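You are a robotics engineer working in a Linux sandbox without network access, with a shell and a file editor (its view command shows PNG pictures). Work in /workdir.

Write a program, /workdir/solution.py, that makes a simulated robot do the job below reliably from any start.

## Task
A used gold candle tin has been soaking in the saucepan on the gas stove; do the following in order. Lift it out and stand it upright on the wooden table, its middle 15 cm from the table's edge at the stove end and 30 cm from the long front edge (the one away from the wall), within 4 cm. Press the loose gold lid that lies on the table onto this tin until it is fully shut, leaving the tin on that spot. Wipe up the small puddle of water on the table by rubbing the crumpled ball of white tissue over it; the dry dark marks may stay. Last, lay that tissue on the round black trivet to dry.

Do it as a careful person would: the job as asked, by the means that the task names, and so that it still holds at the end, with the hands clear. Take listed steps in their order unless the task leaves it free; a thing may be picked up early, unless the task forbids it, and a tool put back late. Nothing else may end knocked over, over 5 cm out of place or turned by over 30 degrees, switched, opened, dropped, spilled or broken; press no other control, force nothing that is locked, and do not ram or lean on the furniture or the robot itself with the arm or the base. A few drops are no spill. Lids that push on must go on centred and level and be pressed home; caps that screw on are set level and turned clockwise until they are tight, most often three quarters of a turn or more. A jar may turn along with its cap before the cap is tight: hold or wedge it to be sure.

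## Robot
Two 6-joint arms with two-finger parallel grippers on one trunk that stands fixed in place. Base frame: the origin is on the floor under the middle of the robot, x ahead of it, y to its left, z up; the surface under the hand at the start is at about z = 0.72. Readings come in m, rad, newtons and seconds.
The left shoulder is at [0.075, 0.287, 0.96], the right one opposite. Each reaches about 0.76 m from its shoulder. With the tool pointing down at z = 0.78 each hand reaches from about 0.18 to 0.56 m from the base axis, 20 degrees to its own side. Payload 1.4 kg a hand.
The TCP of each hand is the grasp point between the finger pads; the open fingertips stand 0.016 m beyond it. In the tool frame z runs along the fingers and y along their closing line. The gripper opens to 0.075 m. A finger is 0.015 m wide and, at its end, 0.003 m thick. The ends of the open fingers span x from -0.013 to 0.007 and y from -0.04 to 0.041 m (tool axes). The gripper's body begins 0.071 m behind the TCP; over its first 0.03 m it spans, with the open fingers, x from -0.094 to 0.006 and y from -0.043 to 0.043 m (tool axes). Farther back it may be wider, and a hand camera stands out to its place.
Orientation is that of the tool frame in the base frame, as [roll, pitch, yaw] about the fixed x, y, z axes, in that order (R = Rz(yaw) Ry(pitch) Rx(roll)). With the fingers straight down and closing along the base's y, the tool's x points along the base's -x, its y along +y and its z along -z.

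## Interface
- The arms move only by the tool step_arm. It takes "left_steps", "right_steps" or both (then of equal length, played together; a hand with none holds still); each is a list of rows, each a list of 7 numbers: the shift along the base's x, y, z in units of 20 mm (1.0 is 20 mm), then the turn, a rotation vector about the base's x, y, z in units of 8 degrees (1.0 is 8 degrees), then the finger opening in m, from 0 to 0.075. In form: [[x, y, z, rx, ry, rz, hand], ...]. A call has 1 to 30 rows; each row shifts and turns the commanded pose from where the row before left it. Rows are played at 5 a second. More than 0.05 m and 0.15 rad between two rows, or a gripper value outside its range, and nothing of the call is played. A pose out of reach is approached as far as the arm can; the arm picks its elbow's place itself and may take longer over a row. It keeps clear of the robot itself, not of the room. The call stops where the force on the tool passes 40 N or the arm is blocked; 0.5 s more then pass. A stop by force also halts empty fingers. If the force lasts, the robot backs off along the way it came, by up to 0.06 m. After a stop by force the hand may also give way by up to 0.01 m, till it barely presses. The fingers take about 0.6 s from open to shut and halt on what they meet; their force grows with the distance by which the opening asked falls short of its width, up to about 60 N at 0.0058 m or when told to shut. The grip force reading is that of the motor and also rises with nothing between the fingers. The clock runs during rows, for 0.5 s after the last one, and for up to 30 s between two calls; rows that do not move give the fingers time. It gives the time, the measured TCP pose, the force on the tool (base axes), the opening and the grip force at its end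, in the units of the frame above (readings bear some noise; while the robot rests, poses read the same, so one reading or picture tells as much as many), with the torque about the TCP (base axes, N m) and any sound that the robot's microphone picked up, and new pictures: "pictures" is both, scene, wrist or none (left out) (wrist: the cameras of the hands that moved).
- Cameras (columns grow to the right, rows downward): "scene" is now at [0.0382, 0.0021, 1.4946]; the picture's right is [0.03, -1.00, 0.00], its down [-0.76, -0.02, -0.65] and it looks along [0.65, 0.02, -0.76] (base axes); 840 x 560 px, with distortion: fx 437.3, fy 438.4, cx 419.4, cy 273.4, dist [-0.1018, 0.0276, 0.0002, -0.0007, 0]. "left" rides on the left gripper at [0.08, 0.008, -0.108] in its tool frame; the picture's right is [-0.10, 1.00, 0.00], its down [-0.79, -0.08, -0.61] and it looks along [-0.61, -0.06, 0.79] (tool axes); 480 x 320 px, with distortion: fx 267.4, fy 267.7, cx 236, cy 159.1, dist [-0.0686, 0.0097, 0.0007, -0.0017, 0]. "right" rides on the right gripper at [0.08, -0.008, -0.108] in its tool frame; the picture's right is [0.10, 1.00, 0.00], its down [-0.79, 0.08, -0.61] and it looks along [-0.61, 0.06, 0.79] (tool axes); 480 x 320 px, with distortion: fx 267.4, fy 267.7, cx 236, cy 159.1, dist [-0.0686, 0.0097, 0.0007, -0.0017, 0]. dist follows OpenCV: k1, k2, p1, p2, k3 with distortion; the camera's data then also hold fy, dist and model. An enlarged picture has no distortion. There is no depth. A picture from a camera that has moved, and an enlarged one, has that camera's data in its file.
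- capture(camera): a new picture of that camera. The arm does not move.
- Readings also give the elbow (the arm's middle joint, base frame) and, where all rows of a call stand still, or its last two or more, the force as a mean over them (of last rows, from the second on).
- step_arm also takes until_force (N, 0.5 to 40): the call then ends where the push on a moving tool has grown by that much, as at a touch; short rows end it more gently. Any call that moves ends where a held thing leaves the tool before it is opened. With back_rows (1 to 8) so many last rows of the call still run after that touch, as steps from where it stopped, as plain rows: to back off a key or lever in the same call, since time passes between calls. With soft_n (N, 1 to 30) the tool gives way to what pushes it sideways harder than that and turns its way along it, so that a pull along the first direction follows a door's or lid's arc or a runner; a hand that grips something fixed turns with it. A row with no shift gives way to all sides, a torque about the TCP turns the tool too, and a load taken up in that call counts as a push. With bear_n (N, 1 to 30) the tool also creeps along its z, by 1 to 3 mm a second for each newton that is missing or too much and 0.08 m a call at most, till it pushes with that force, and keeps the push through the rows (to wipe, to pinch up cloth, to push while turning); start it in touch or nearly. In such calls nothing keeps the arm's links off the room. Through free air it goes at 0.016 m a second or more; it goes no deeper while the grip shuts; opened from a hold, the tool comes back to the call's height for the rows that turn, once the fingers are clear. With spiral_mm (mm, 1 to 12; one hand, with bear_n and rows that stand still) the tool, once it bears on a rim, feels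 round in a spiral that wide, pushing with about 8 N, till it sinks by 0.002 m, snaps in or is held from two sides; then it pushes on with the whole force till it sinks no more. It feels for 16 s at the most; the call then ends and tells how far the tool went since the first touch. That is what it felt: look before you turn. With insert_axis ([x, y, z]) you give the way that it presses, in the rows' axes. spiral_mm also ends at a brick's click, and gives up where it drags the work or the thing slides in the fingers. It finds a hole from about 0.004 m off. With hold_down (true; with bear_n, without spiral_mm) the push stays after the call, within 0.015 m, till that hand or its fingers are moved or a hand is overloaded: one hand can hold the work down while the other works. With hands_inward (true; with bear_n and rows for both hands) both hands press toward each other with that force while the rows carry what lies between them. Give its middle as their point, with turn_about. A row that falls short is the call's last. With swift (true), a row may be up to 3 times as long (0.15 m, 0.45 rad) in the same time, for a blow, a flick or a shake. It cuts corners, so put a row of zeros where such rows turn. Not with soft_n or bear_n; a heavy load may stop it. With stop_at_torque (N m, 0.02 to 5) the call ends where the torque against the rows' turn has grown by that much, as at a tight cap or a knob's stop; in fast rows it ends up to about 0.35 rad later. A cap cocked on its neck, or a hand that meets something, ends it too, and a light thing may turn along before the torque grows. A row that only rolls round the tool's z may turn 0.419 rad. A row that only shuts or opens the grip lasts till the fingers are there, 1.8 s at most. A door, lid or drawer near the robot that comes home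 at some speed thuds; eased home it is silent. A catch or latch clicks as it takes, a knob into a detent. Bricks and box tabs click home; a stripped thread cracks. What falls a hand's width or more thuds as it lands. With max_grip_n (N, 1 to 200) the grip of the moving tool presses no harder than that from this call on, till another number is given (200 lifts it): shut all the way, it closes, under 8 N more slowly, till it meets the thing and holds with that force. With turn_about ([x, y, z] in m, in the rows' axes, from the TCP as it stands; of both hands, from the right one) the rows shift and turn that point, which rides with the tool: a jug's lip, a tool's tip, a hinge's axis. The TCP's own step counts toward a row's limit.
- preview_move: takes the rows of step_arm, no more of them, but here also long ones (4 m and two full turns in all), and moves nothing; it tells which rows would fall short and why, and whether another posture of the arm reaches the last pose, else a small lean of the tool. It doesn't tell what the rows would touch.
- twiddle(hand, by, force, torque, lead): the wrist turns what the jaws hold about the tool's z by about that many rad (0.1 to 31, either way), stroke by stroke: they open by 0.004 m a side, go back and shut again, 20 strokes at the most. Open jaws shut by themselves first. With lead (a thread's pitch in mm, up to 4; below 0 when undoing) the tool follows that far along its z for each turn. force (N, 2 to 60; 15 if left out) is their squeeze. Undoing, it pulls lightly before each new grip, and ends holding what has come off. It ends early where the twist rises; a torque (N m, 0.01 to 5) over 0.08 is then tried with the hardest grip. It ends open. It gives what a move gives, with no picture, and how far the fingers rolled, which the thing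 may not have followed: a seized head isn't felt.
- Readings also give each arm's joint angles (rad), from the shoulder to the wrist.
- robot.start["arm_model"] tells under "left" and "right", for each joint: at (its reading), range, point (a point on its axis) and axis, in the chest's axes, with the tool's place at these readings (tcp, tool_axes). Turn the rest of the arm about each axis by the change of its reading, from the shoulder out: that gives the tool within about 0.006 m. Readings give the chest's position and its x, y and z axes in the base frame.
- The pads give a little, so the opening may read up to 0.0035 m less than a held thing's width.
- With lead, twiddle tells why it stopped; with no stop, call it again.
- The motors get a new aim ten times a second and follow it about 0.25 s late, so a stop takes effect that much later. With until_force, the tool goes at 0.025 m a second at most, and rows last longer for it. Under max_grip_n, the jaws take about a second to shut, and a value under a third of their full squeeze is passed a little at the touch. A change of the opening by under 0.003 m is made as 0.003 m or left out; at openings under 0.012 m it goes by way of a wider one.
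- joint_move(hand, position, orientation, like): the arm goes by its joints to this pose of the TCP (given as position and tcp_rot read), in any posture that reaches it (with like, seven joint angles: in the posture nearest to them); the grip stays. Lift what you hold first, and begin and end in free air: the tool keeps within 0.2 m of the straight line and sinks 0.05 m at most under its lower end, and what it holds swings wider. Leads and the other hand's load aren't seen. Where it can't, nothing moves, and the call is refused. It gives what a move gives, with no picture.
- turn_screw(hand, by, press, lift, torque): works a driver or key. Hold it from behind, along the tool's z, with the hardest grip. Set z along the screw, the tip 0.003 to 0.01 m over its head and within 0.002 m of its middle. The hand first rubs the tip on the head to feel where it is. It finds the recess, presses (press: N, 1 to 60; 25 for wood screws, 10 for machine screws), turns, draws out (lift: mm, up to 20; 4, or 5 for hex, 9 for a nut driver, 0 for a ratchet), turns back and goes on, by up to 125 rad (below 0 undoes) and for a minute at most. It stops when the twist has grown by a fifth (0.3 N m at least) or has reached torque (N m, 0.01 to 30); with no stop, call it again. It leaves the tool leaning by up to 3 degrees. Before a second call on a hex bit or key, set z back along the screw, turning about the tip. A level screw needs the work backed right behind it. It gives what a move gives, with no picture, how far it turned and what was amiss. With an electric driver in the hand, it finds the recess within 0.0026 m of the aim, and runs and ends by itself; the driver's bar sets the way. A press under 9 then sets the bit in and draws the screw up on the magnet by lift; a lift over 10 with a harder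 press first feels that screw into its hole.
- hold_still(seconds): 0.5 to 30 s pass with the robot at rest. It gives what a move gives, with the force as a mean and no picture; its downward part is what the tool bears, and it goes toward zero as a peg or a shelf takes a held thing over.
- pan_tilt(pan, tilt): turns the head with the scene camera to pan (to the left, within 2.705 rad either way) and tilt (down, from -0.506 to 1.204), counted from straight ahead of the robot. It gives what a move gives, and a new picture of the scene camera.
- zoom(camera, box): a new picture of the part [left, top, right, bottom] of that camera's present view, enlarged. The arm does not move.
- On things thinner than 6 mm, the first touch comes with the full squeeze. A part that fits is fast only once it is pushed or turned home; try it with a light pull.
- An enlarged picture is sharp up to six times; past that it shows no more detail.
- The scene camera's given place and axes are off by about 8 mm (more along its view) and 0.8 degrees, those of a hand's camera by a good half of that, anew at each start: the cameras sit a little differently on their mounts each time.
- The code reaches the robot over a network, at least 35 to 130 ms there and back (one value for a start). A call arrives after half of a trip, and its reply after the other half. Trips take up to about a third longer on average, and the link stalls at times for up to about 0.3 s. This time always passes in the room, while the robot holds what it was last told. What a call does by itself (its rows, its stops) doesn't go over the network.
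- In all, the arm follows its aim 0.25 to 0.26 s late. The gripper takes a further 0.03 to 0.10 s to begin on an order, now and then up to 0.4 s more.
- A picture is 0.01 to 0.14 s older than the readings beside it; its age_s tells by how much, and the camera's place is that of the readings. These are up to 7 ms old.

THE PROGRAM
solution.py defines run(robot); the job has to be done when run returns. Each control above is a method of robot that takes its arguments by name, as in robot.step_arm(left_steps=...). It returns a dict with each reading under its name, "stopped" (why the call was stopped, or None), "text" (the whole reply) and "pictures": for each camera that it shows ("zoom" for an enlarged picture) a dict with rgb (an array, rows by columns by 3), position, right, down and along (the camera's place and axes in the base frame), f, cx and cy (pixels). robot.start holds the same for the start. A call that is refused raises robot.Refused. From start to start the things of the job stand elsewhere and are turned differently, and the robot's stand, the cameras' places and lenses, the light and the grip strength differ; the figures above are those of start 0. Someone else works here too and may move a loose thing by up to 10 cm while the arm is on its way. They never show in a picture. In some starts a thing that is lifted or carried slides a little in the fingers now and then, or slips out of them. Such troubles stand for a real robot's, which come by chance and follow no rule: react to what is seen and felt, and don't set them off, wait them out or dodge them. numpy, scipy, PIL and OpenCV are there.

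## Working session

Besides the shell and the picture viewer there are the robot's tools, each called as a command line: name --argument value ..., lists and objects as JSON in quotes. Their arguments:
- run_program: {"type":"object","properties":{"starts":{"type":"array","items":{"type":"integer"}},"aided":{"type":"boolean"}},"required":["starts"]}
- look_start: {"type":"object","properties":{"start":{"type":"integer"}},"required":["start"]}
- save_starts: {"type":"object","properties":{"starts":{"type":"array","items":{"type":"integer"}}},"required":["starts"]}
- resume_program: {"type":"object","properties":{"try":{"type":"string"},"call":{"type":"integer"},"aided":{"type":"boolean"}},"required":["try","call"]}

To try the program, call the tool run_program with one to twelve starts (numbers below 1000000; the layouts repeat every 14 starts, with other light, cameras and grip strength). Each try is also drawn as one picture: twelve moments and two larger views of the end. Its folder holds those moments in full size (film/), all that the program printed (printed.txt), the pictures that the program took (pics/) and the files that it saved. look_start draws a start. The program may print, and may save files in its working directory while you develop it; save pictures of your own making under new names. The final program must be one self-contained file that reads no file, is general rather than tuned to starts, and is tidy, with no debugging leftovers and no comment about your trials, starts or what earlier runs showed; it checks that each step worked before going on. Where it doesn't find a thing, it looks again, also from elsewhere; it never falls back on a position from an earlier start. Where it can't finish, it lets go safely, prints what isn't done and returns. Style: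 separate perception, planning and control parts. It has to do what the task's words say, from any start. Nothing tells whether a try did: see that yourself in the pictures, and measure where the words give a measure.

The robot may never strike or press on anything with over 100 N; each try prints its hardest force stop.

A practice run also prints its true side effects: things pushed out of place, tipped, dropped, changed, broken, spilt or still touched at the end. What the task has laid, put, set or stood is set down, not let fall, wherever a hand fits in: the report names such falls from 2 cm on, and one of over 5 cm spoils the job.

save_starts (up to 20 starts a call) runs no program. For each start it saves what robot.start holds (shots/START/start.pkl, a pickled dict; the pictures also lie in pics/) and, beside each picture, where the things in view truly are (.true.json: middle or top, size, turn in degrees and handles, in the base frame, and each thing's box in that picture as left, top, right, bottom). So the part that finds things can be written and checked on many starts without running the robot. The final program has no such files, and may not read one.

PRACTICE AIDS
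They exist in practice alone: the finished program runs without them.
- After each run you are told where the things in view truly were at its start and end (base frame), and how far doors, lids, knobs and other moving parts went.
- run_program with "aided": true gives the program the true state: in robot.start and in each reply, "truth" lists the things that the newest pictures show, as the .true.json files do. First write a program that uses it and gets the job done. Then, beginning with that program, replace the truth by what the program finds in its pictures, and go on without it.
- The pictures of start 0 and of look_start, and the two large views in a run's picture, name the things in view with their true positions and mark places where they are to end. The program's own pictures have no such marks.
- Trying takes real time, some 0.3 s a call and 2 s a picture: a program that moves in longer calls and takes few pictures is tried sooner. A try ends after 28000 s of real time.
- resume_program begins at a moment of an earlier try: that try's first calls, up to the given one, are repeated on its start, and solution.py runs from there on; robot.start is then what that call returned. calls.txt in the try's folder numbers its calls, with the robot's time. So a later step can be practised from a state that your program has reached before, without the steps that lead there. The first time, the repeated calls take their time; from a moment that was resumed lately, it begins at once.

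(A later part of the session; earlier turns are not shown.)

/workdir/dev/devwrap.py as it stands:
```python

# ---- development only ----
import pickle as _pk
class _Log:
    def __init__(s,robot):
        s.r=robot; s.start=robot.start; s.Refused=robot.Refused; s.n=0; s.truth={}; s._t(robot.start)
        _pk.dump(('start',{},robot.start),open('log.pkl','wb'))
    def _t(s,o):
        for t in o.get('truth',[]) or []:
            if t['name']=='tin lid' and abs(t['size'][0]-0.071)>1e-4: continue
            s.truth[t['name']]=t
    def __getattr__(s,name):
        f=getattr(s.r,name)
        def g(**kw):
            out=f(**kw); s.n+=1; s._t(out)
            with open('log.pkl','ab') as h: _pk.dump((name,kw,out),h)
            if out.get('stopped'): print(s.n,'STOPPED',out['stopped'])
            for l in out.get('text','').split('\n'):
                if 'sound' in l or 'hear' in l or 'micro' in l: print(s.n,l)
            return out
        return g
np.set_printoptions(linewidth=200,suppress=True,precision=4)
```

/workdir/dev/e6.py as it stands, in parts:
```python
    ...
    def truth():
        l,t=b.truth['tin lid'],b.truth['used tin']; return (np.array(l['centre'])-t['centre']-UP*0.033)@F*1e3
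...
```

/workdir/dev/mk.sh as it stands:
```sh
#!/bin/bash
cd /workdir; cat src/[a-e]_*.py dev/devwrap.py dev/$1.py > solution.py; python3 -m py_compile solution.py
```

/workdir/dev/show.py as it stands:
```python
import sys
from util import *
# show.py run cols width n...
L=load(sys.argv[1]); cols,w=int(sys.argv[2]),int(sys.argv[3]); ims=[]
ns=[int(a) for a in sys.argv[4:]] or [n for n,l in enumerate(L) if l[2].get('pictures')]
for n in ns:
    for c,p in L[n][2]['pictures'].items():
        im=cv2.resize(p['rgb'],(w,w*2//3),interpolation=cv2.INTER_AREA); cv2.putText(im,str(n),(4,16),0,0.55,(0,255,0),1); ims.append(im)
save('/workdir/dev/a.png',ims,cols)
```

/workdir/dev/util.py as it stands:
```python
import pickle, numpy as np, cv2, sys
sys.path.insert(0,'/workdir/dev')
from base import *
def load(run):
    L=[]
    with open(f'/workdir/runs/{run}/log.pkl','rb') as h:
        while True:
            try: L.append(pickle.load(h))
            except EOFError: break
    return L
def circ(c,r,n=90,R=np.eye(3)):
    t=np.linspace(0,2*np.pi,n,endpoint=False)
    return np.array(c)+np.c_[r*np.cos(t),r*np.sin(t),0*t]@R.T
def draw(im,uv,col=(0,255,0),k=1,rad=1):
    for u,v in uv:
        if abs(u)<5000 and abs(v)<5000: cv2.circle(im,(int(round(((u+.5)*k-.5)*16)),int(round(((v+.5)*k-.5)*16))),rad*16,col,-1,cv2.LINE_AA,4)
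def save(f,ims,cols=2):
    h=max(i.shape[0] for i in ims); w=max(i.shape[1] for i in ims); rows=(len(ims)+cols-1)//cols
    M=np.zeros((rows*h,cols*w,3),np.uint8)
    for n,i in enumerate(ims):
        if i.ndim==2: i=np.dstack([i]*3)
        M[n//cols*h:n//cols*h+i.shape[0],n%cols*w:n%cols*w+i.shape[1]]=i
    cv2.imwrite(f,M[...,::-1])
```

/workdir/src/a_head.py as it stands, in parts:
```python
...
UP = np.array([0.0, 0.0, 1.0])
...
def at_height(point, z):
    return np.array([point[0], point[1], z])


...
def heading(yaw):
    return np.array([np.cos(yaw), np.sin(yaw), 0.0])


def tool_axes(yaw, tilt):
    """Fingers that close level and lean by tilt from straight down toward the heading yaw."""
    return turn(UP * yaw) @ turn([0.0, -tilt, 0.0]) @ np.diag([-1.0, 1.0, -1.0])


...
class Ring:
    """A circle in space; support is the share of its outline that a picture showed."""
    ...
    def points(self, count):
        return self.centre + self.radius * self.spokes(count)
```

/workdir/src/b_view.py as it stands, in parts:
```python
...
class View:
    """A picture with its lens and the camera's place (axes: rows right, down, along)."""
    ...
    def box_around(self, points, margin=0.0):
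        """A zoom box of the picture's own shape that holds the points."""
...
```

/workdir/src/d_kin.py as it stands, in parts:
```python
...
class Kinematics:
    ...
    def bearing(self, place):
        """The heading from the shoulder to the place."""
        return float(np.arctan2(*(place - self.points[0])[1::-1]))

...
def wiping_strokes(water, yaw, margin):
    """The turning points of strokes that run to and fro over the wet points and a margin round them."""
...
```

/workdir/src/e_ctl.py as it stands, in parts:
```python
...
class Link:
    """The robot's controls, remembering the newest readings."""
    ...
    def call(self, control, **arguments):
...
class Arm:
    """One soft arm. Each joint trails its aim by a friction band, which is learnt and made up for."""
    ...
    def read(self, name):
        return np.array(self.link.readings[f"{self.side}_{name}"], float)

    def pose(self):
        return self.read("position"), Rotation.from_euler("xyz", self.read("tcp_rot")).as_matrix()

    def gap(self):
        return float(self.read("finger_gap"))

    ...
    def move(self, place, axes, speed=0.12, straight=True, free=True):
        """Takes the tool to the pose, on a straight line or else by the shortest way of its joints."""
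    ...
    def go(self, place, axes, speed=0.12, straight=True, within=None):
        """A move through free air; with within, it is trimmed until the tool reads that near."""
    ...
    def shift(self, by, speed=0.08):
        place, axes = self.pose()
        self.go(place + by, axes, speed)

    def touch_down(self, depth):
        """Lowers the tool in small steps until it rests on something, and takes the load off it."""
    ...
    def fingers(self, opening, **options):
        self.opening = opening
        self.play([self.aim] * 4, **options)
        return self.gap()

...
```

run_program --starts '[0]' --aided true

```text
start 0: the program ran to its end; ended at 87 s after 71 calls; force stops 10, the hardest at 61 N; side effects: none; picture: runs/011_start0/film.png
truly, at the start (base frame, m): used tin middle [0.389, 0.233, 0.775], turned -45.0 degrees; table middle top [0.601, -0.177, 0.72], turned -45.0 degrees; crumpled tissue middle [0.658, -0.157, 0.729], its own corners [[0.613, -0.15, 0.726], [0.663, -0.19, 0.72], [0.699, -0.158, 0.72], [0.656, -0.124, 0.721]], 61% lying open; trivet top [0.556, -0.457, 0.738], turned -122.0 degrees; saucepan middle [0.431, 0.176, 0.785], turned -57.0 degrees; tin lid middle [0.58, -0.042, 0.726], turned -45.0 degrees; gas knob middle [0.272, 0.213, 0.644], turned to -0.0 degrees (shut 0.0, open -120.0)
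truly, at the end (base frame, m): used tin middle [0.389, 0.233, 0.775], turned -45.0 degrees; table middle top [0.601, -0.177, 0.72], turned -45.0 degrees; crumpled tissue middle [0.528, -0.43, 0.748], its own corners [[0.484, -0.419, 0.742], [0.532, -0.46, 0.738], [0.563, -0.44, 0.738], [0.534, -0.399, 0.739]], 54% lying open; trivet top [0.556, -0.457, 0.738], turned -122.0 degrees; saucepan middle [0.431, 0.176, 0.785], turned -57.0 degrees; trivet middle [0.556, -0.457, 0.729], turned -122.0 degrees; gas knob middle [0.272, 0.213, 0.644], turned to -0.0 degrees (shut 0.0, open -120.0)
truly, parts that move: gas knob turns from 0 (shut) to -120 (open) degrees: -0 at the start, -0 to -0 on the way, -0 at the end; lighter button slides from 0 (shut) to 4 (open) mm: -0 at the start, -0 to -0 on the way, -0 at the end; scale power button slides from 0 (shut) to 1 (open) mm: -0 at the start, -0 to -0 on the way, -0 at the end; scale tare button slides from 0 (shut) to 1 (open) mm: -0 at the start, -0 to -0 on the way, -0 at the end; scale light button slides from 0 (shut) to 1 (open) mm: -0 at the start, -0 to -0 on the way, -0 at the end; notebook cover turns from 0 (shut) to 178 (open) degrees: -0 at the start, -0 to -0 on the way, -0 at the end
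adings are from after the stop); the commanded pose is now the measured one
[-0.0429 -0.0661  0.0006] [0.6 0.5 3.8]
48 STOPPED stopped in row 5 (right hand): the force on the tool passed its limit at 59 N (the readings are from after the stop); the commanded pose is now the measured one
[-0.0543 -0.0106  0.0022] [-0.7 -0.4  2. ]
49 STOPPED stopped in row 5 (right hand): the force on the tool passed its limit at 50 N (the readings are from after the stop); the commanded pose is now the measured one
[-0.0617 -0.013   0.0023] [0.6 0.4 2. ]
50 STOPPED stopped in row 6 (right hand): the force on the tool passed its limit at 45 N (the readings are from after the stop); the commanded pose is now the measured one
[-0.0529 -0.0748  0.0008] [-0.1  1.4  5. ]
52 wiped tcp [ 0.392  -0.2647  0.7351] gap 0.0015 F [-0.1  1.4  5. ] {'centre': [0.355, -0.263, 0.734], 'top_z': 0.75, 'own_corners': [[0.311, -0.272, 0.728], [0.37, -0.291, 0.731], [0.389, -0.262, 0.722], [0.351, -0.235, 0.721]], 'lies_open': 0.5}
57 aside tcp [ 0.5572 -0.444   0.7938] gap 0.0015 F [-6.3  2.9  1.2] {'centre': [0.525, -0.427, 0.78], 'top_z': 0.798, 'own_corners': [[0.484, -0.421, 0.76], [0.529, -0.457, 0.779], [0.56, -0.436, 0.781], [0.535, -0.402, 0.766]], 'lies_open': 0.47}
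60 over trivet tcp [ 0.5591 -0.4474  0.7628] gap 0.0015 F [-7.1  2.7  2.7] {'centre': [0.526, -0.429, 0.752], 'top_z': 0.768, 'own_corners': [[0.483, -0.42, 0.738], [0.532, -0.459, 0.746], [0.562, -0.439, 0.75], [0.536, -0.401, 0.742]], 'lies_open': 0.51}
63 opened tcp [ 0.5596 -0.4465  0.7632] gap 0.0604 F [-0.8  0.4 -0.2] {'centre': [0.528, -0.43, 0.748], 'top_z': 0.76, 'own_corners': [[0.484, -0.419, 0.742], [0.532, -0.46, 0.738], [0.563, -0.44, 0.738], [0.534, -0.399, 0.739]], 'lies_open': 0.54}
66 left tcp [ 0.5587 -0.4436  0.821 ] gap 0.0604 F [ 4.  -2.3 -3.3] {'centre': [0.528, -0.43, 0.748], 'top_z': 0.76, 'own_corners': [[0.484, -0.419, 0.742], [0.532, -0.46, 0.738], [0.563, -0.44, 0.738], [0.534, -0.399, 0.739]], 'lies_open': 0.54}
69 end tcp [ 0.2386 -0.5099  0.9943] gap 0.0604 F [ 0.8 -0.2 -0.7] {'centre': [0.528, -0.43, 0.748], 'top_z': 0.76, 'own_corners': [[0.484, -0.419, 0.742], [0.532, -0.46, 0.738], [0.563, -0.44, 0.738], [0.534, -0.399, 0.739]], 'lies_open': 0.54}
71 end tcp [ 0.2386 -0.5099  0.9943] gap 0.0604 F [ 0.8 -0.2 -0.7] {'centre': [0.528, -0.43, 0.748], 'top_z': 0.76, 'own_corners': [[0.484, -0.419, 0.742], [0.532, -0.46, 0.738], [0.563, -0.44, 0.738], [0.534, -0.399, 0.739]], 'lies_open': 0.54}
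```

```bash
cd /workdir; head -40 runs/011_start0/printed.txt | cut -c1-230; cd dev; python3 show.py 011_start0 5 380
```

```text
True
[40.     13.4826 13.4826]
0.1 [ 0.6737 -0.1562  0.73  ] 13 0.5864562787639711 [ 0.673  -0.1561  0.73  ]
0.07 [ 0.6573 -0.1579  0.73  ] 31 0.7401129943502824 [ 0.6741 -0.1535  0.7207]
0.04 [ 0.6535 -0.1578  0.73  ] 34 0.874766355140187 [ 0.6853 -0.1484  0.7089]
13 hover tcp [ 0.6499 -0.1587  0.7753] gap 0.075 F [0.9 1.1 1.7] {'centre': [0.658, -0.157, 0.729], 'top_z': 0.74, 'own_corners': [[0.613, -0.15, 0.726], [0.663, -0.19, 0.72], [0.699, -0.158, 0.72], [0.656, -0.124, 0.721]], 'lies_
20 touched tcp [ 0.6839 -0.1493  0.7366] gap 0.075 F [ 9.   2.2 -0.2] {'centre': [0.658, -0.157, 0.729], 'top_z': 0.74, 'own_corners': [[0.613, -0.15, 0.726], [0.663, -0.19, 0.72], [0.699, -0.158, 0.72], [0.656, -0.124, 0.721]], '
23 pinched tcp [ 0.6835 -0.149   0.7364] gap 0.0015 F [4.8 1.5 0. ] {'centre': [0.647, -0.152, 0.73], 'top_z': 0.742, 'own_corners': [[0.603, -0.165, 0.723], [0.665, -0.176, 0.72], [0.681, -0.144, 0.721], [0.637, -0.124, 0.722]], 
26 lifted tcp [ 0.6839 -0.149   0.7767] gap 0.0015 F [ 6.2  1.3 -1.9] {'centre': [0.648, -0.152, 0.765], 'top_z': 0.781, 'own_corners': [[0.608, -0.165, 0.748], [0.665, -0.177, 0.762], [0.682, -0.144, 0.762], [0.644, -0.125, 0.751
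37 on table tcp [ 0.3944 -0.2605  0.7343] gap 0.0015 F [0.2 0.6 2.8] {'centre': [0.359, -0.264, 0.73], 'top_z': 0.743, 'own_corners': [[0.316, -0.276, 0.721], [0.377, -0.288, 0.721], [0.393, -0.255, 0.722], [0.35, -0.235, 0.722]],
[ 0.0071 -0.048  -0.0009] [ -7.2 -11.6  15.1]
[-0.002  -0.049  -0.0012] [-16.8 -12.4  21.9]
[-0.0119  0.0004 -0.0011] [-21.8  -2.   28.5]
41 STOPPED stopped in row 3 (right hand): the force on the tool passed its limit at 51 N (the readings are from after the stop); the commanded pose is now the measured one
[-0.022   0.0003  0.0009] [0.7 0.1 2.2]
42 STOPPED stopped in row 6 (right hand): the force on the tool passed its limit at 40 N (the readings are from after the stop); the commanded pose is now the measured one
[-0.0117 -0.0587 -0.0001] [-0.5  0.4  3.4]
43 STOPPED stopped in row 7 (right hand): the force on the tool passed its limit at 47 N (the readings are from after the stop); the commanded pose is now the measured one
[-0.0226 -0.0622  0.0008] [-0.7 -0.1  3.1]
44 STOPPED stopped in row 5 (right hand): the force on the tool passed its limit at 54 N (the readings are from after the stop); the commanded pose is now the measured one
[-0.035  -0.0034  0.0007] [-0.4  0.3  2.3]
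45 STOPPED stopped in row 4 (right hand): the force on the tool passed its limit at 61 N (the readings are from after the stop); the commanded pose is now the measured one
[-0.0432 -0.0058  0.0017] [0.6 0.5 2.5]
46 STOPPED stopped in row 6 (right hand): the force on the tool passed its limit at 47 N (the readings are from after the stop); the commanded pose is now the measured one
[-0.0322 -0.0634  0.0007] [0.1 1.7 2.2]
47 STOPPED stopped in row 6 (right hand): the force on the tool passed its limit at 50 N (the readings are from after the stop); the commanded pose is now the measured one
[-0.0429 -0.0661  0.0006] [0.6 0.5 3.8]
48 STOPPED stopped in row 5 (right hand): the force on the tool passed its limit at 59 N (the readings are from after the stop); the commanded pose is now the measured one
[-0.0543 -0.0106  0.0022] [-0.7 -0.4  2. ]
49 STOPPED stopped in row 5 (right hand): the force on the tool passed its limit at 50 N (the readings are from after the stop); the commanded pose is now the measured one
[-0.0617 -0.013   0.0023] [0.6 0.4 2. ]
50 STOPPED stopped in row 6 (right hand): the force on the tool passed its limit at 45 N (the readings are from after the stop); the commanded pose is now the measured one
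[-0.0529 -0.0748  0.0008] [-0.1  1.4  5. ]
52 wiped tcp [ 0.392  -0.2647  0.7351] gap 0.0015 F [-0.1  1.4  5. ] {'centre': [0.355, -0.263, 0.734], 'top_z': 0.75, 'own_corners': [[0.311, -0.272, 0.728], [0.37, -0.291, 0.731], [0.389, -0.262, 0.722], [0.351, -0.235, 0.721]],
57 aside tcp [ 0.5572 -0.444   0.7938] gap 0.0015 F [-6.3  2.9  1.2] {'centre': [0.525, -0.427, 0.78], 'top_z': 0.798, 'own_corners': [[0.484, -0.421, 0.76], [0.529, -0.457, 0.779], [0.56, -0.436, 0.781], [0.535, -0.402, 0.766]], 
60 over trivet tcp [ 0.5591 -0.4474  0.7628] gap 0.0015 F [-7.1  2.7  2.7] {'centre': [0.526, -0.429, 0.752], 'top_z': 0.768, 'own_corners': [[0.483, -0.42, 0.738], [0.532, -0.459, 0.746], [0.562, -0.439, 0.75], [0.536, -0.401, 0.
63 opened tcp [ 0.5596 -0.4465  0.7632] gap 0.0604 F [-0.8  0.4 -0.2] {'centre': [0.528, -0.43, 0.748], 'top_z': 0.76, 'own_corners': [[0.484, -0.419, 0.742], [0.532, -0.46, 0.738], [0.563, -0.44, 0.738], [0.534, -0.399, 0.739]], 
66 left tcp [ 0.5587 -0.4436  0.821 ] gap 0.0604 F [ 4.  -2.3 -3.3] {'centre': [0.528, -0.43, 0.748], 'top_z': 0.76, 'own_corners': [[0.484, -0.419, 0.742], [0.532, -0.46, 0.738], [0.563, -0.44, 0.738], [0.534, -0.399, 0.739]], 'l
69 end tcp [ 0.2386 -0.5099  0.9943] gap 0.0604 F [ 0.8 -0.2 -0.7] {'centre': [0.528, -0.43, 0.748], 'top_z': 0.76, 'own_corners': [[0.484, -0.419, 0.742], [0.532, -0.46, 0.738], [0.563, -0.44, 0.738], [0.534, -0.399, 0.739]], 'li
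71 end tcp [ 0.2386 -0.5099  0.9943] gap 0.0604 F [ 0.8 -0.2 -0.7] {'centre': [0.528, -0.43, 0.748], 'top_z': 0.76, 'own_corners': [[0.484, -0.419, 0.742], [0.532, -0.46, 0.738], [0.563, -0.44, 0.738], [0.534, -0.399, 0.739]], 'li
```

View /workdir/dev/a.png

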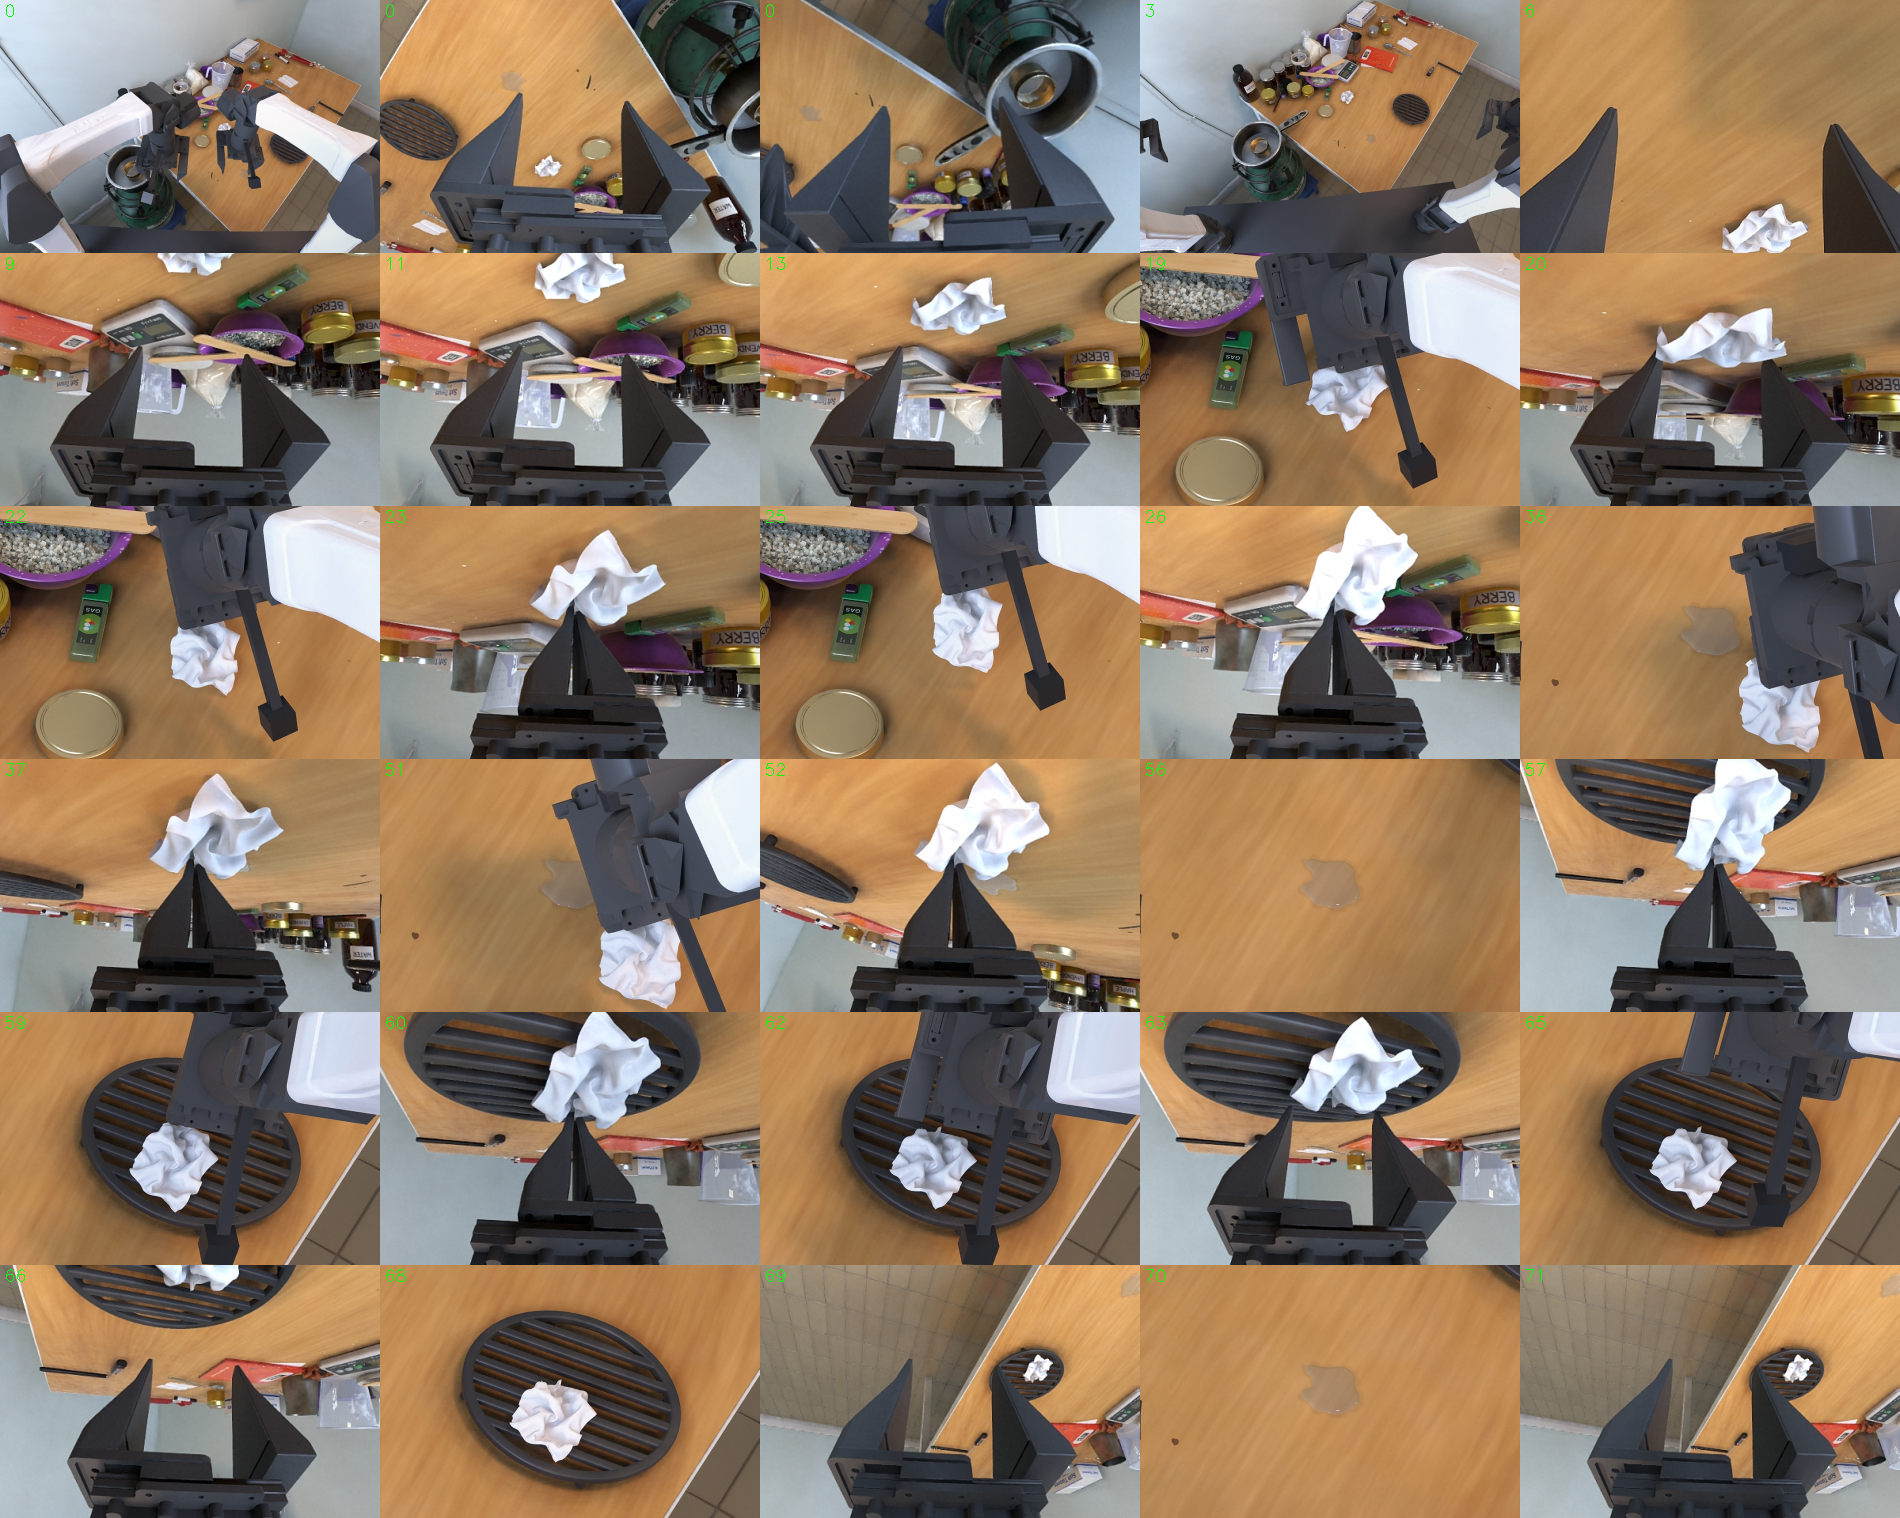

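```bash
cd /workdir; cat > dev/e9.py <<'E'
def run(robot):
    b=_Log(robot); now=robot.start
    old=_pk.load(open('/workdir/runs/011_start0/log.pkl','rb'))[2]
    b.start=old; link=Link(b); A=Arm(link,'right'); link.readings=now; A.aim=A.pose(); r=np.radians
    v=View(link.call('capture',camera='scene')['pictures']['scene'])
    def tr(tag):
        t=b.truth['crumpled tissue']; print(b.n,tag,'tcp',A.pose()[0],'gap',A.gap(),'F',A.read('ft_force'),t['centre'],t['top_z'],t['lies_open'])
    def shot(P,tag):
        link.call('zoom',camera='scene',box=v.box_around(Ring(P,UP,0.06).points(8))); link.call('capture',camera='right'); tr(tag)
    P=np.array([0.658,-0.157,0.73]); yaw=r(13.5); tilt=r(40); R=tool_axes(yaw,tilt); H=heading(yaw)
    A.go(P+UP*0.025-0.005*H,R,0.05); A.touch_down(0.04); shot(P,'touched')
    A.fingers(0.0,max_grip_n=20); shot(P,'pinched')
    z0=A.pose()[0][2]
    A.shift(UP*0.04); shot(P,'lifted')
    W=np.array([0.416,-0.228,0.72]); yw=A.kinematics.bearing(W); R=tool_axes(yw,tilt); H=heading(yw); S=heading(yw+np.pi/2)
    A.go(at_height(W,z0+0.04),R,0.12)
    A.go(at_height(W-0.05*S,z0+0.015),R); A.touch_down(0.04); z=A.pose()[0][2]; shot(W,'on table')
    for k in range(4):
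        A.move(at_height(W+0.05*S*(-1)**k,z+0.004),R,0.06); tr('stroke')
    A.shift(UP*0.04); A.shift(-0.12*S+0.1*H); shot(W,'aside')
E
dev/mk.sh e9
```

```text
(no output)
```

resume_program --try "011_start0" --call 13 --aided true

```text
start 0: the program ran to its end; ended at 64 s after 33 calls; force stops 0; side effects: tissue wad is still touched; picture: runs/012_start0/film.png
truly, at the start (base frame, m): used tin middle [0.389, 0.233, 0.775], turned -45.0 degrees; table middle top [0.601, -0.177, 0.72], turned -45.0 degrees; crumpled tissue middle [0.658, -0.157, 0.729], its own corners [[0.613, -0.15, 0.726], [0.663, -0.19, 0.72], [0.699, -0.158, 0.72], [0.656, -0.124, 0.721]], 61% lying open; trivet top [0.556, -0.457, 0.738], turned -122.0 degrees; saucepan middle [0.431, 0.176, 0.785], turned -57.0 degrees; tin lid middle [0.58, -0.042, 0.726], turned -45.0 degrees; gas knob middle [0.272, 0.213, 0.644], turned to -0.0 degrees (shut 0.0, open -120.0)
truly, at the end (base frame, m): used tin middle [0.389, 0.233, 0.775], turned -45.0 degrees; table middle top [0.601, -0.177, 0.72], turned -45.0 degrees; crumpled tissue middle [0.559, -0.37, 0.767], its own corners [[0.528, -0.373, 0.772], [0.557, -0.378, 0.758], [0.593, -0.367, 0.75], [0.556, -0.363, 0.758]], 19% lying open; trivet top [0.556, -0.457, 0.738], turned -122.0 degrees; trivet middle [0.556, -0.457, 0.729], turned -122.0 degrees; tin lid middle [0.58, -0.042, 0.726], turned -45.0 degrees; lighter middle [0.69, -0.062, 0.726], turned -15.0 degrees; saucepan middle [0.431, 0.176, 0.785], turned -57.0 degrees; paper tissue middle [0.921, -0.334, 0.72], its own corners [[0.86, -0.375, 0.72], [0.958, -0.396, 0.72], [0.981, -0.293, 0.72], [0.883, -0.271, 0.72]], 100% lying open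; probe thermometer middle [0.847, -0.704, 0.728], turned -44.0 degrees; notebook cover middle [0.939, -0.39, 0.726], turned to -0.0 degrees (shut 0.0, open 178.0); notebook middle [0.939, -0.39, 0.723], turned -30.0 degrees; kitchen scale middle [0.87, -0.136, 0.741], turned -38.0 degrees; wooden stick middle [0.835, -0.08, 0.765], turned -63.0 degrees; plastic bowl middle [0.78, -0.033, 0.742], turned -45.0 degrees; wooden stick middle [0.783, -0.025, 0.765], turned -103.0 degrees
truly, parts that move: gas knob turns from 0 (shut) to -120 (open) degrees: -0 at the start, -0 to -0 on the way, -0 at the end; lighter button slides from 0 (shut) to 4 (open) mm: -0 at the start, -0 to -0 on the way, -0 at the end; scale power button slides from 0 (shut) to 1 (open) mm: -0 at the start, -0 to -0 on the way, -0 at the end; scale tare button slides from 0 (shut) to 1 (open) mm: -0 at the start, -0 to -0 on the way, -0 at the end; scale light button slides from 0 (shut) to 1 (open) mm: -0 at the start, -0 to -0 on the way, -0 at the end; notebook cover turns from 0 (shut) to 178 (open) degrees: -0 at the start, -0 to -0 on the way, -0 at the end
9 touched tcp [ 0.6513 -0.1582  0.7358] gap 0.075 F [-6.6 -1.4  1.4] [0.659, -0.157, 0.729] 0.74 0.6
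12 pinched tcp [ 0.6518 -0.1582  0.736 ] gap 0.0025 F [-3.7  0.2  2.5] [0.67, -0.154, 0.733] 0.75 0.21
15 lifted tcp [ 0.6492 -0.1589  0.7692] gap 0.0025 F [-0.6  0.3 -1.5] [0.667, -0.154, 0.765] 0.782 0.2
25 on table tcp [ 0.4238 -0.2751  0.734 ] gap 0.0025 F [-1.6 -0.4  5.7] [0.443, -0.273, 0.733] 0.75 0.21
26 stroke tcp [ 0.4064 -0.1779  0.7348] gap 0.0025 F [-2.  -1.3  1.2] [0.426, -0.177, 0.733] 0.75 0.21
27 stroke tcp [ 0.4264 -0.2767  0.7346] gap 0.0025 F [-2.4  0.3 -0.5] [0.446, -0.272, 0.733] 0.75 0.19
28 stroke tcp [ 0.4051 -0.1786  0.734 ] gap 0.0025 F [-0.2 -0.8  2.1] [0.425, -0.178, 0.733] 0.75 0.21
29 stroke tcp [ 0.4231 -0.2747  0.734 ] gap 0.0025 F [-3.   1.1  3.2] [0.443, -0.27, 0.733] 0.75 0.19
33 aside tcp [ 0.5402 -0.3752  0.7701] gap 0.0025 F [-7.2  2.4  2.6] [0.559, -0.37, 0.767] 0.785 0.19
```

```bash
cd /workdir/dev; python3 show.py 012_start0 4 420 8 9 11 12 14 15 24 25 32 33
```

```text
(no output)
```

View /workdir/dev/a.png

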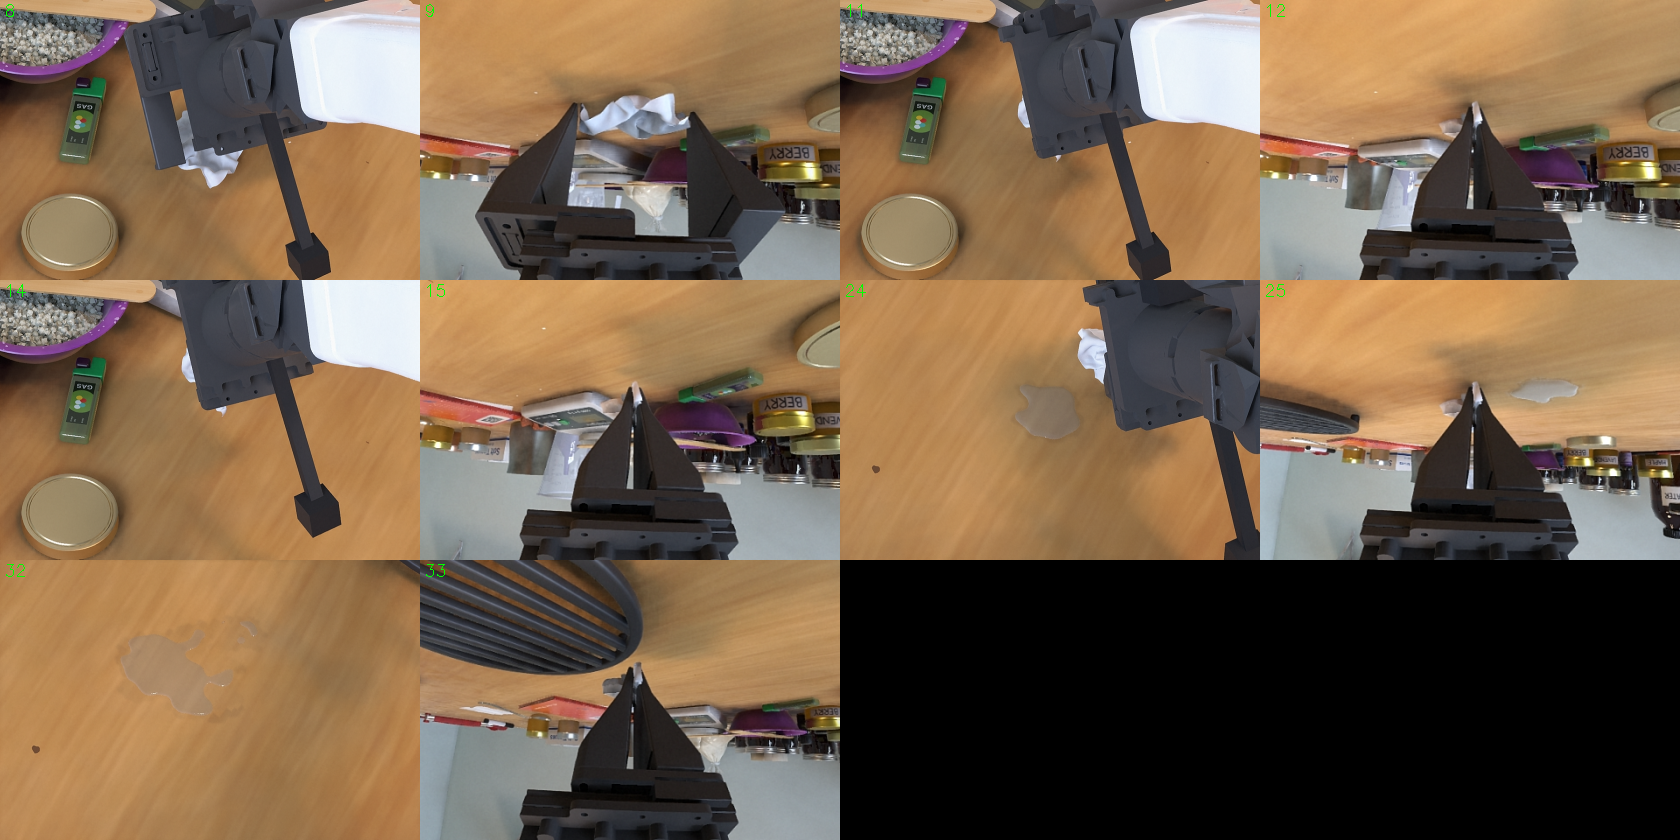

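```bash
cd /workdir; sed -n 20,32p runs/012_start0/calls.txt | cut -c1-100; cat > dev/e10.py <<'E'
def run(robot):
    b=_Log(robot); now=robot.start
    old=_pk.load(open('/workdir/runs/011_start0/log.pkl','rb'))[2]
    b.start=old; link=Link(b); A=Arm(link,'right'); link.readings=now; A.aim=A.pose(); r=np.radians; A.opening=0.0
    v=View(link.call('capture',camera='scene')['pictures']['scene'])
    W=np.array([0.416,-0.228,0.72])
    def tr(tag):
        t=b.truth['crumpled tissue']; print(b.n,tag,'tcp',A.pose()[0],'gap',A.gap(),'F',A.read('ft_force'),t['centre'],t['top_z'],t['lies_open'])
    def shot(P,tag):
        link.call('zoom',camera='scene',box=v.box_around(Ring(P,UP,0.09).points(8))); link.call('capture',camera='right'); tr(tag)
    tilt,lift,off=r(TILT),LIFT,OFF
    yw=A.kinematics.bearing(W); R=tool_axes(yw,tilt); H=heading(yw); S=heading(yw+np.pi/2); C=W-off*H
    A.go(at_height(C,0.78),R,0.12)
    for k in range(4):
        pts=wiping_strokes(Ring(C,UP,0.025).points(8),yw,0.012)[::-1]
        A.go(at_height(pts[0],0.752),R); A.touch_down(0.04); z=A.pose()[0][2]
        if k==0: shot(W,'on table')
        A.move(A.pose()[0]+UP*lift,R,0.03); zs=[]
        for p in pts[1:]:
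            A.move(at_height(p,z+lift),R,0.06); zs.append(A.pose()[0][2]-z)
        print((np.array(zs)*1e3).round())
        A.shift(UP*0.04); A.go(at_height(W-0.14*S+0.1*H,0.79),R); shot(W,'aside')
E
(echo "TILT,LIFT,OFF=18,0.006,0.02"; cat dev/e10.py) > dev/e10a.py; dev/mk.sh e10a
```

```text
20 29.1 s step_arm
21 29.2 s zoom
22 29.2 s capture
23 35.7 s step_arm
24 35.8 s zoom
25 35.9 s capture
26 37.4 s step_arm
27 37.5 s zoom
28 37.6 s capture
29 40.7 s step_arm
30 42.3 s step_arm
31 43.5 s step_arm
32 44.4 s step_arm
```

resume_program --try "012_start0" --call 28 --aided true

```text
start 0: the program ran to its end; ended at 206 s after 117 calls; force stops 0; side effects: tissue wad is still touched; picture: runs/013_start0/film.png
truly, at the start (base frame, m): used tin middle [0.389, 0.233, 0.775], turned -45.0 degrees; table middle top [0.601, -0.177, 0.72], turned -45.0 degrees; crumpled tissue middle [0.658, -0.157, 0.729], its own corners [[0.613, -0.15, 0.726], [0.663, -0.19, 0.72], [0.699, -0.158, 0.72], [0.656, -0.124, 0.721]], 61% lying open; trivet top [0.556, -0.457, 0.738], turned -122.0 degrees; saucepan middle [0.431, 0.176, 0.785], turned -57.0 degrees; tin lid middle [0.58, -0.042, 0.726], turned -45.0 degrees; gas knob middle [0.272, 0.213, 0.644], turned to -0.0 degrees (shut 0.0, open -120.0)
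truly, at the end (base frame, m): used tin middle [0.389, 0.233, 0.775], turned -45.0 degrees; table middle top [0.601, -0.177, 0.72], turned -45.0 degrees; crumpled tissue middle [0.56, -0.342, 0.775], its own corners [[0.531, -0.344, 0.789], [0.554, -0.351, 0.768], [0.591, -0.341, 0.756], [0.553, -0.335, 0.768]], 21% lying open; trivet top [0.556, -0.457, 0.738], turned -122.0 degrees; trivet middle [0.556, -0.457, 0.729], turned -122.0 degrees; tin lid middle [0.58, -0.042, 0.726], turned -45.0 degrees; lighter middle [0.69, -0.062, 0.726], turned -15.0 degrees; saucepan middle [0.431, 0.176, 0.785], turned -57.0 degrees; paper tissue middle [0.921, -0.334, 0.72], its own corners [[0.86, -0.375, 0.72], [0.958, -0.396, 0.72], [0.981, -0.293, 0.72], [0.883, -0.271, 0.72]], 100% lying open; plastic bowl middle [0.78, -0.033, 0.742], turned -45.0 degrees; wooden stick middle [0.835, -0.08, 0.765], turned -63.0 degrees; kitchen scale middle [0.87, -0.136, 0.741], turned -38.0 degrees; wooden stick middle [0.783, -0.025, 0.765], turned -103.0 degrees; notebook cover middle [0.939, -0.39, 0.726], turned to -0.0 degrees (shut 0.0, open 178.0); notebook middle [0.939, -0.39, 0.723], turned -30.0 degrees; tin lid middle [0.701, 0.035, 0.751], turned -43.0 degrees
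truly, parts that move: gas knob turns from 0 (shut) to -120 (open) degrees: -0 at the start, -0 to -0 on the way, -0 at the end; lighter button slides from 0 (shut) to 4 (open) mm: -0 at the start, -0 to -0 on the way, -0 at the end; scale power button slides from 0 (shut) to 1 (open) mm: -0 at the start, -0 to -0 on the way, -0 at the end; scale tare button slides from 0 (shut) to 1 (open) mm: -0 at the start, -0 to -0 on the way, -0 at the end; scale light button slides from 0 (shut) to 1 (open) mm: -0 at the start, -0 to -0 on the way, -0 at the end; notebook cover turns from 0 (shut) to 178 (open) degrees: -0 at the start, -0 to -0 on the way, -0 at the end
15 on table tcp [ 0.4446 -0.2571  0.7363] gap 0.0025 F [ 1.2 -0.1 -2.5] [0.463, -0.256, 0.729] 0.751 0.21
[8. 7. 6. 6. 8. 7. 6. 7. 7. 6. 7. 8. 7. 6. 7.]
35 aside tcp [ 0.5414 -0.345   0.7828] gap 0.0025 F [-9.4  1.6  0.6] [0.559, -0.341, 0.775] 0.797 0.21
[6. 4. 7. 6. 7. 6. 7. 7. 8. 7. 7. 7. 8. 8. 7.]
62 aside tcp [ 0.542  -0.3462  0.7833] gap 0.0025 F [-9.6  1.7  0.9] [0.56, -0.342, 0.775] 0.798 0.21
[6. 4. 7. 5. 5. 6. 7. 7. 6. 7. 7. 7. 6. 8. 6.]
89 aside tcp [ 0.5428 -0.3458  0.7819] gap 0.0025 F [-7.7  0.7  1.6] [0.56, -0.341, 0.773] 0.796 0.21
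[6. 5. 8. 6. 6. 7. 7. 7. 6. 6. 6. 7. 7. 6. 7.]
117 aside tcp [ 0.5428 -0.3461  0.7845] gap 0.0025 F [-7.3  1.1  1.6] [0.56, -0.342, 0.775] 0.799 0.21
```

```bash
cd /workdir/dev; python3 show.py 013_start0 3 500 14 34 61 88 116 117
```

```text
(no output)
```

View /workdir/dev/a.png

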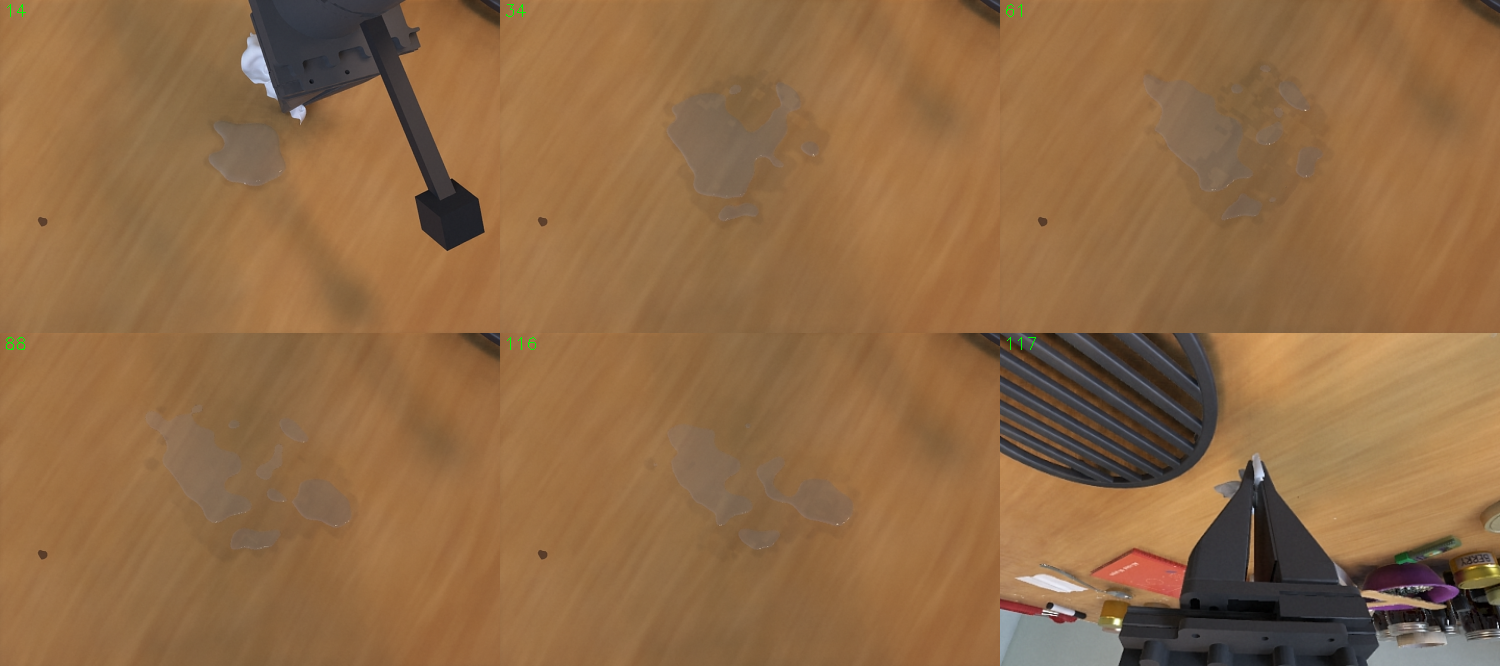

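```bash
cd /workdir; (echo "TILT,LIFT,OFF=42,0.002,-0.03"; sed 's/range(4)/range(3)/' dev/e10.py) > dev/e10a.py; dev/mk.sh e10a
```

```text
(no output)
```

resume_program --try "011_start0" --call 26 --aided true

```text
start 0: the program ran to its end; ended at 165 s after 90 calls; force stops 0; side effects: tissue wad is still touched; picture: runs/014_start0/film.png
truly, at the start (base frame, m): used tin middle [0.389, 0.233, 0.775], turned -45.0 degrees; table middle top [0.601, -0.177, 0.72], turned -45.0 degrees; crumpled tissue middle [0.658, -0.157, 0.729], its own corners [[0.613, -0.15, 0.726], [0.663, -0.19, 0.72], [0.699, -0.158, 0.72], [0.656, -0.124, 0.721]], 61% lying open; trivet top [0.556, -0.457, 0.738], turned -122.0 degrees; saucepan middle [0.431, 0.176, 0.785], turned -57.0 degrees; tin lid middle [0.58, -0.042, 0.726], turned -45.0 degrees; gas knob middle [0.272, 0.213, 0.644], turned to -0.0 degrees (shut 0.0, open -120.0)
truly, at the end (base frame, m): used tin middle [0.389, 0.233, 0.775], turned -45.0 degrees; table middle top [0.601, -0.177, 0.72], turned -45.0 degrees; crumpled tissue middle [0.528, -0.343, 0.748], its own corners [[0.514, -0.325, 0.728], [0.537, -0.329, 0.746], [0.539, -0.34, 0.774], [0.511, -0.347, 0.735]], 17% lying open; trivet top [0.556, -0.457, 0.738], turned -122.0 degrees; trivet middle [0.556, -0.457, 0.729], turned -122.0 degrees; tin lid middle [0.58, -0.042, 0.726], turned -45.0 degrees; lighter middle [0.69, -0.062, 0.726], turned -15.0 degrees; scale power button middle [0.842, -0.195, 0.744], slid to -0.0 (shut 0.0, open 0.001); saucepan middle [0.431, 0.176, 0.785], turned -57.0 degrees; paper tissue middle [0.921, -0.334, 0.72], its own corners [[0.86, -0.375, 0.72], [0.958, -0.396,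 0.72], [0.981, -0.293, 0.72], [0.883, -0.271, 0.72]], 100% lying open; plastic bowl middle [0.78, -0.033, 0.742], turned -45.0 degrees; wooden stick middle [0.835, -0.08, 0.765], turned -63.0 degrees; kitchen scale middle [0.87, -0.136, 0.741], turned -38.0 degrees; wooden stick middle [0.783, -0.025, 0.765], turned -103.0 degrees; notebook cover middle [0.939, -0.39, 0.726], turned to -0.0 degrees (shut 0.0, open 178.0); notebook middle [0.939, -0.39, 0.723], turned -30.0 degrees
truly, parts that move: gas knob turns from 0 (shut) to -120 (open) degrees: -0 at the start, -0 to -0 on the way, -0 at the end; lighter button slides from 0 (shut) to 4 (open) mm: -0 at the start, -0 to -0 on the way, -0 at the end; scale power button slides from 0 (shut) to 1 (open) mm: -0 at the start, -0 to -0 on the way, -0 at the end; scale tare button slides from 0 (shut) to 1 (open) mm: -0 at the start, -0 to -0 on the way, -0 at the end; scale light button slides from 0 (shut) to 1 (open) mm: -0 at the start, -0 to -0 on the way, -0 at the end; notebook cover turns from 0 (shut) to 178 (open) degrees: -0 at the start, -0 to -0 on the way, -0 at the end
15 on table tcp [ 0.49   -0.2488  0.7344] gap 0.0015 F [ 2.2  0.5 -3.1] [0.458, -0.253, 0.729] 0.742 0.46
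[4. 1. 3. 2. 4. 4. 2. 2. 2. 2. 3. 3. 2. 2. 3.]
35 aside tcp [ 0.5426 -0.3439  0.7853] gap 0.0015 F [-4.9  1.3  0.9] [0.522, -0.341, 0.747] 0.782 0.21
[0. 1. 1. 2. 2. 2. 2. 2. 4. 3. 2. 3. 3. 4. 3.]
63 aside tcp [ 0.5415 -0.3455  0.7848] gap 0.0015 F [-6.   1.9  1.6] [0.526, -0.344, 0.747] 0.782 0.17
[0. 1. 0. 1. 1. 1. 2. 2. 3. 3. 3. 3. 3. 4. 2.]
90 aside tcp [ 0.5426 -0.3466  0.7855] gap 0.0015 F [-6.1  1.9  1.9] [0.528, -0.343, 0.748] 0.782 0.17
```

```bash
cd /workdir/dev; python3 show.py 014_start0 4 450
```

```text
(no output)
```

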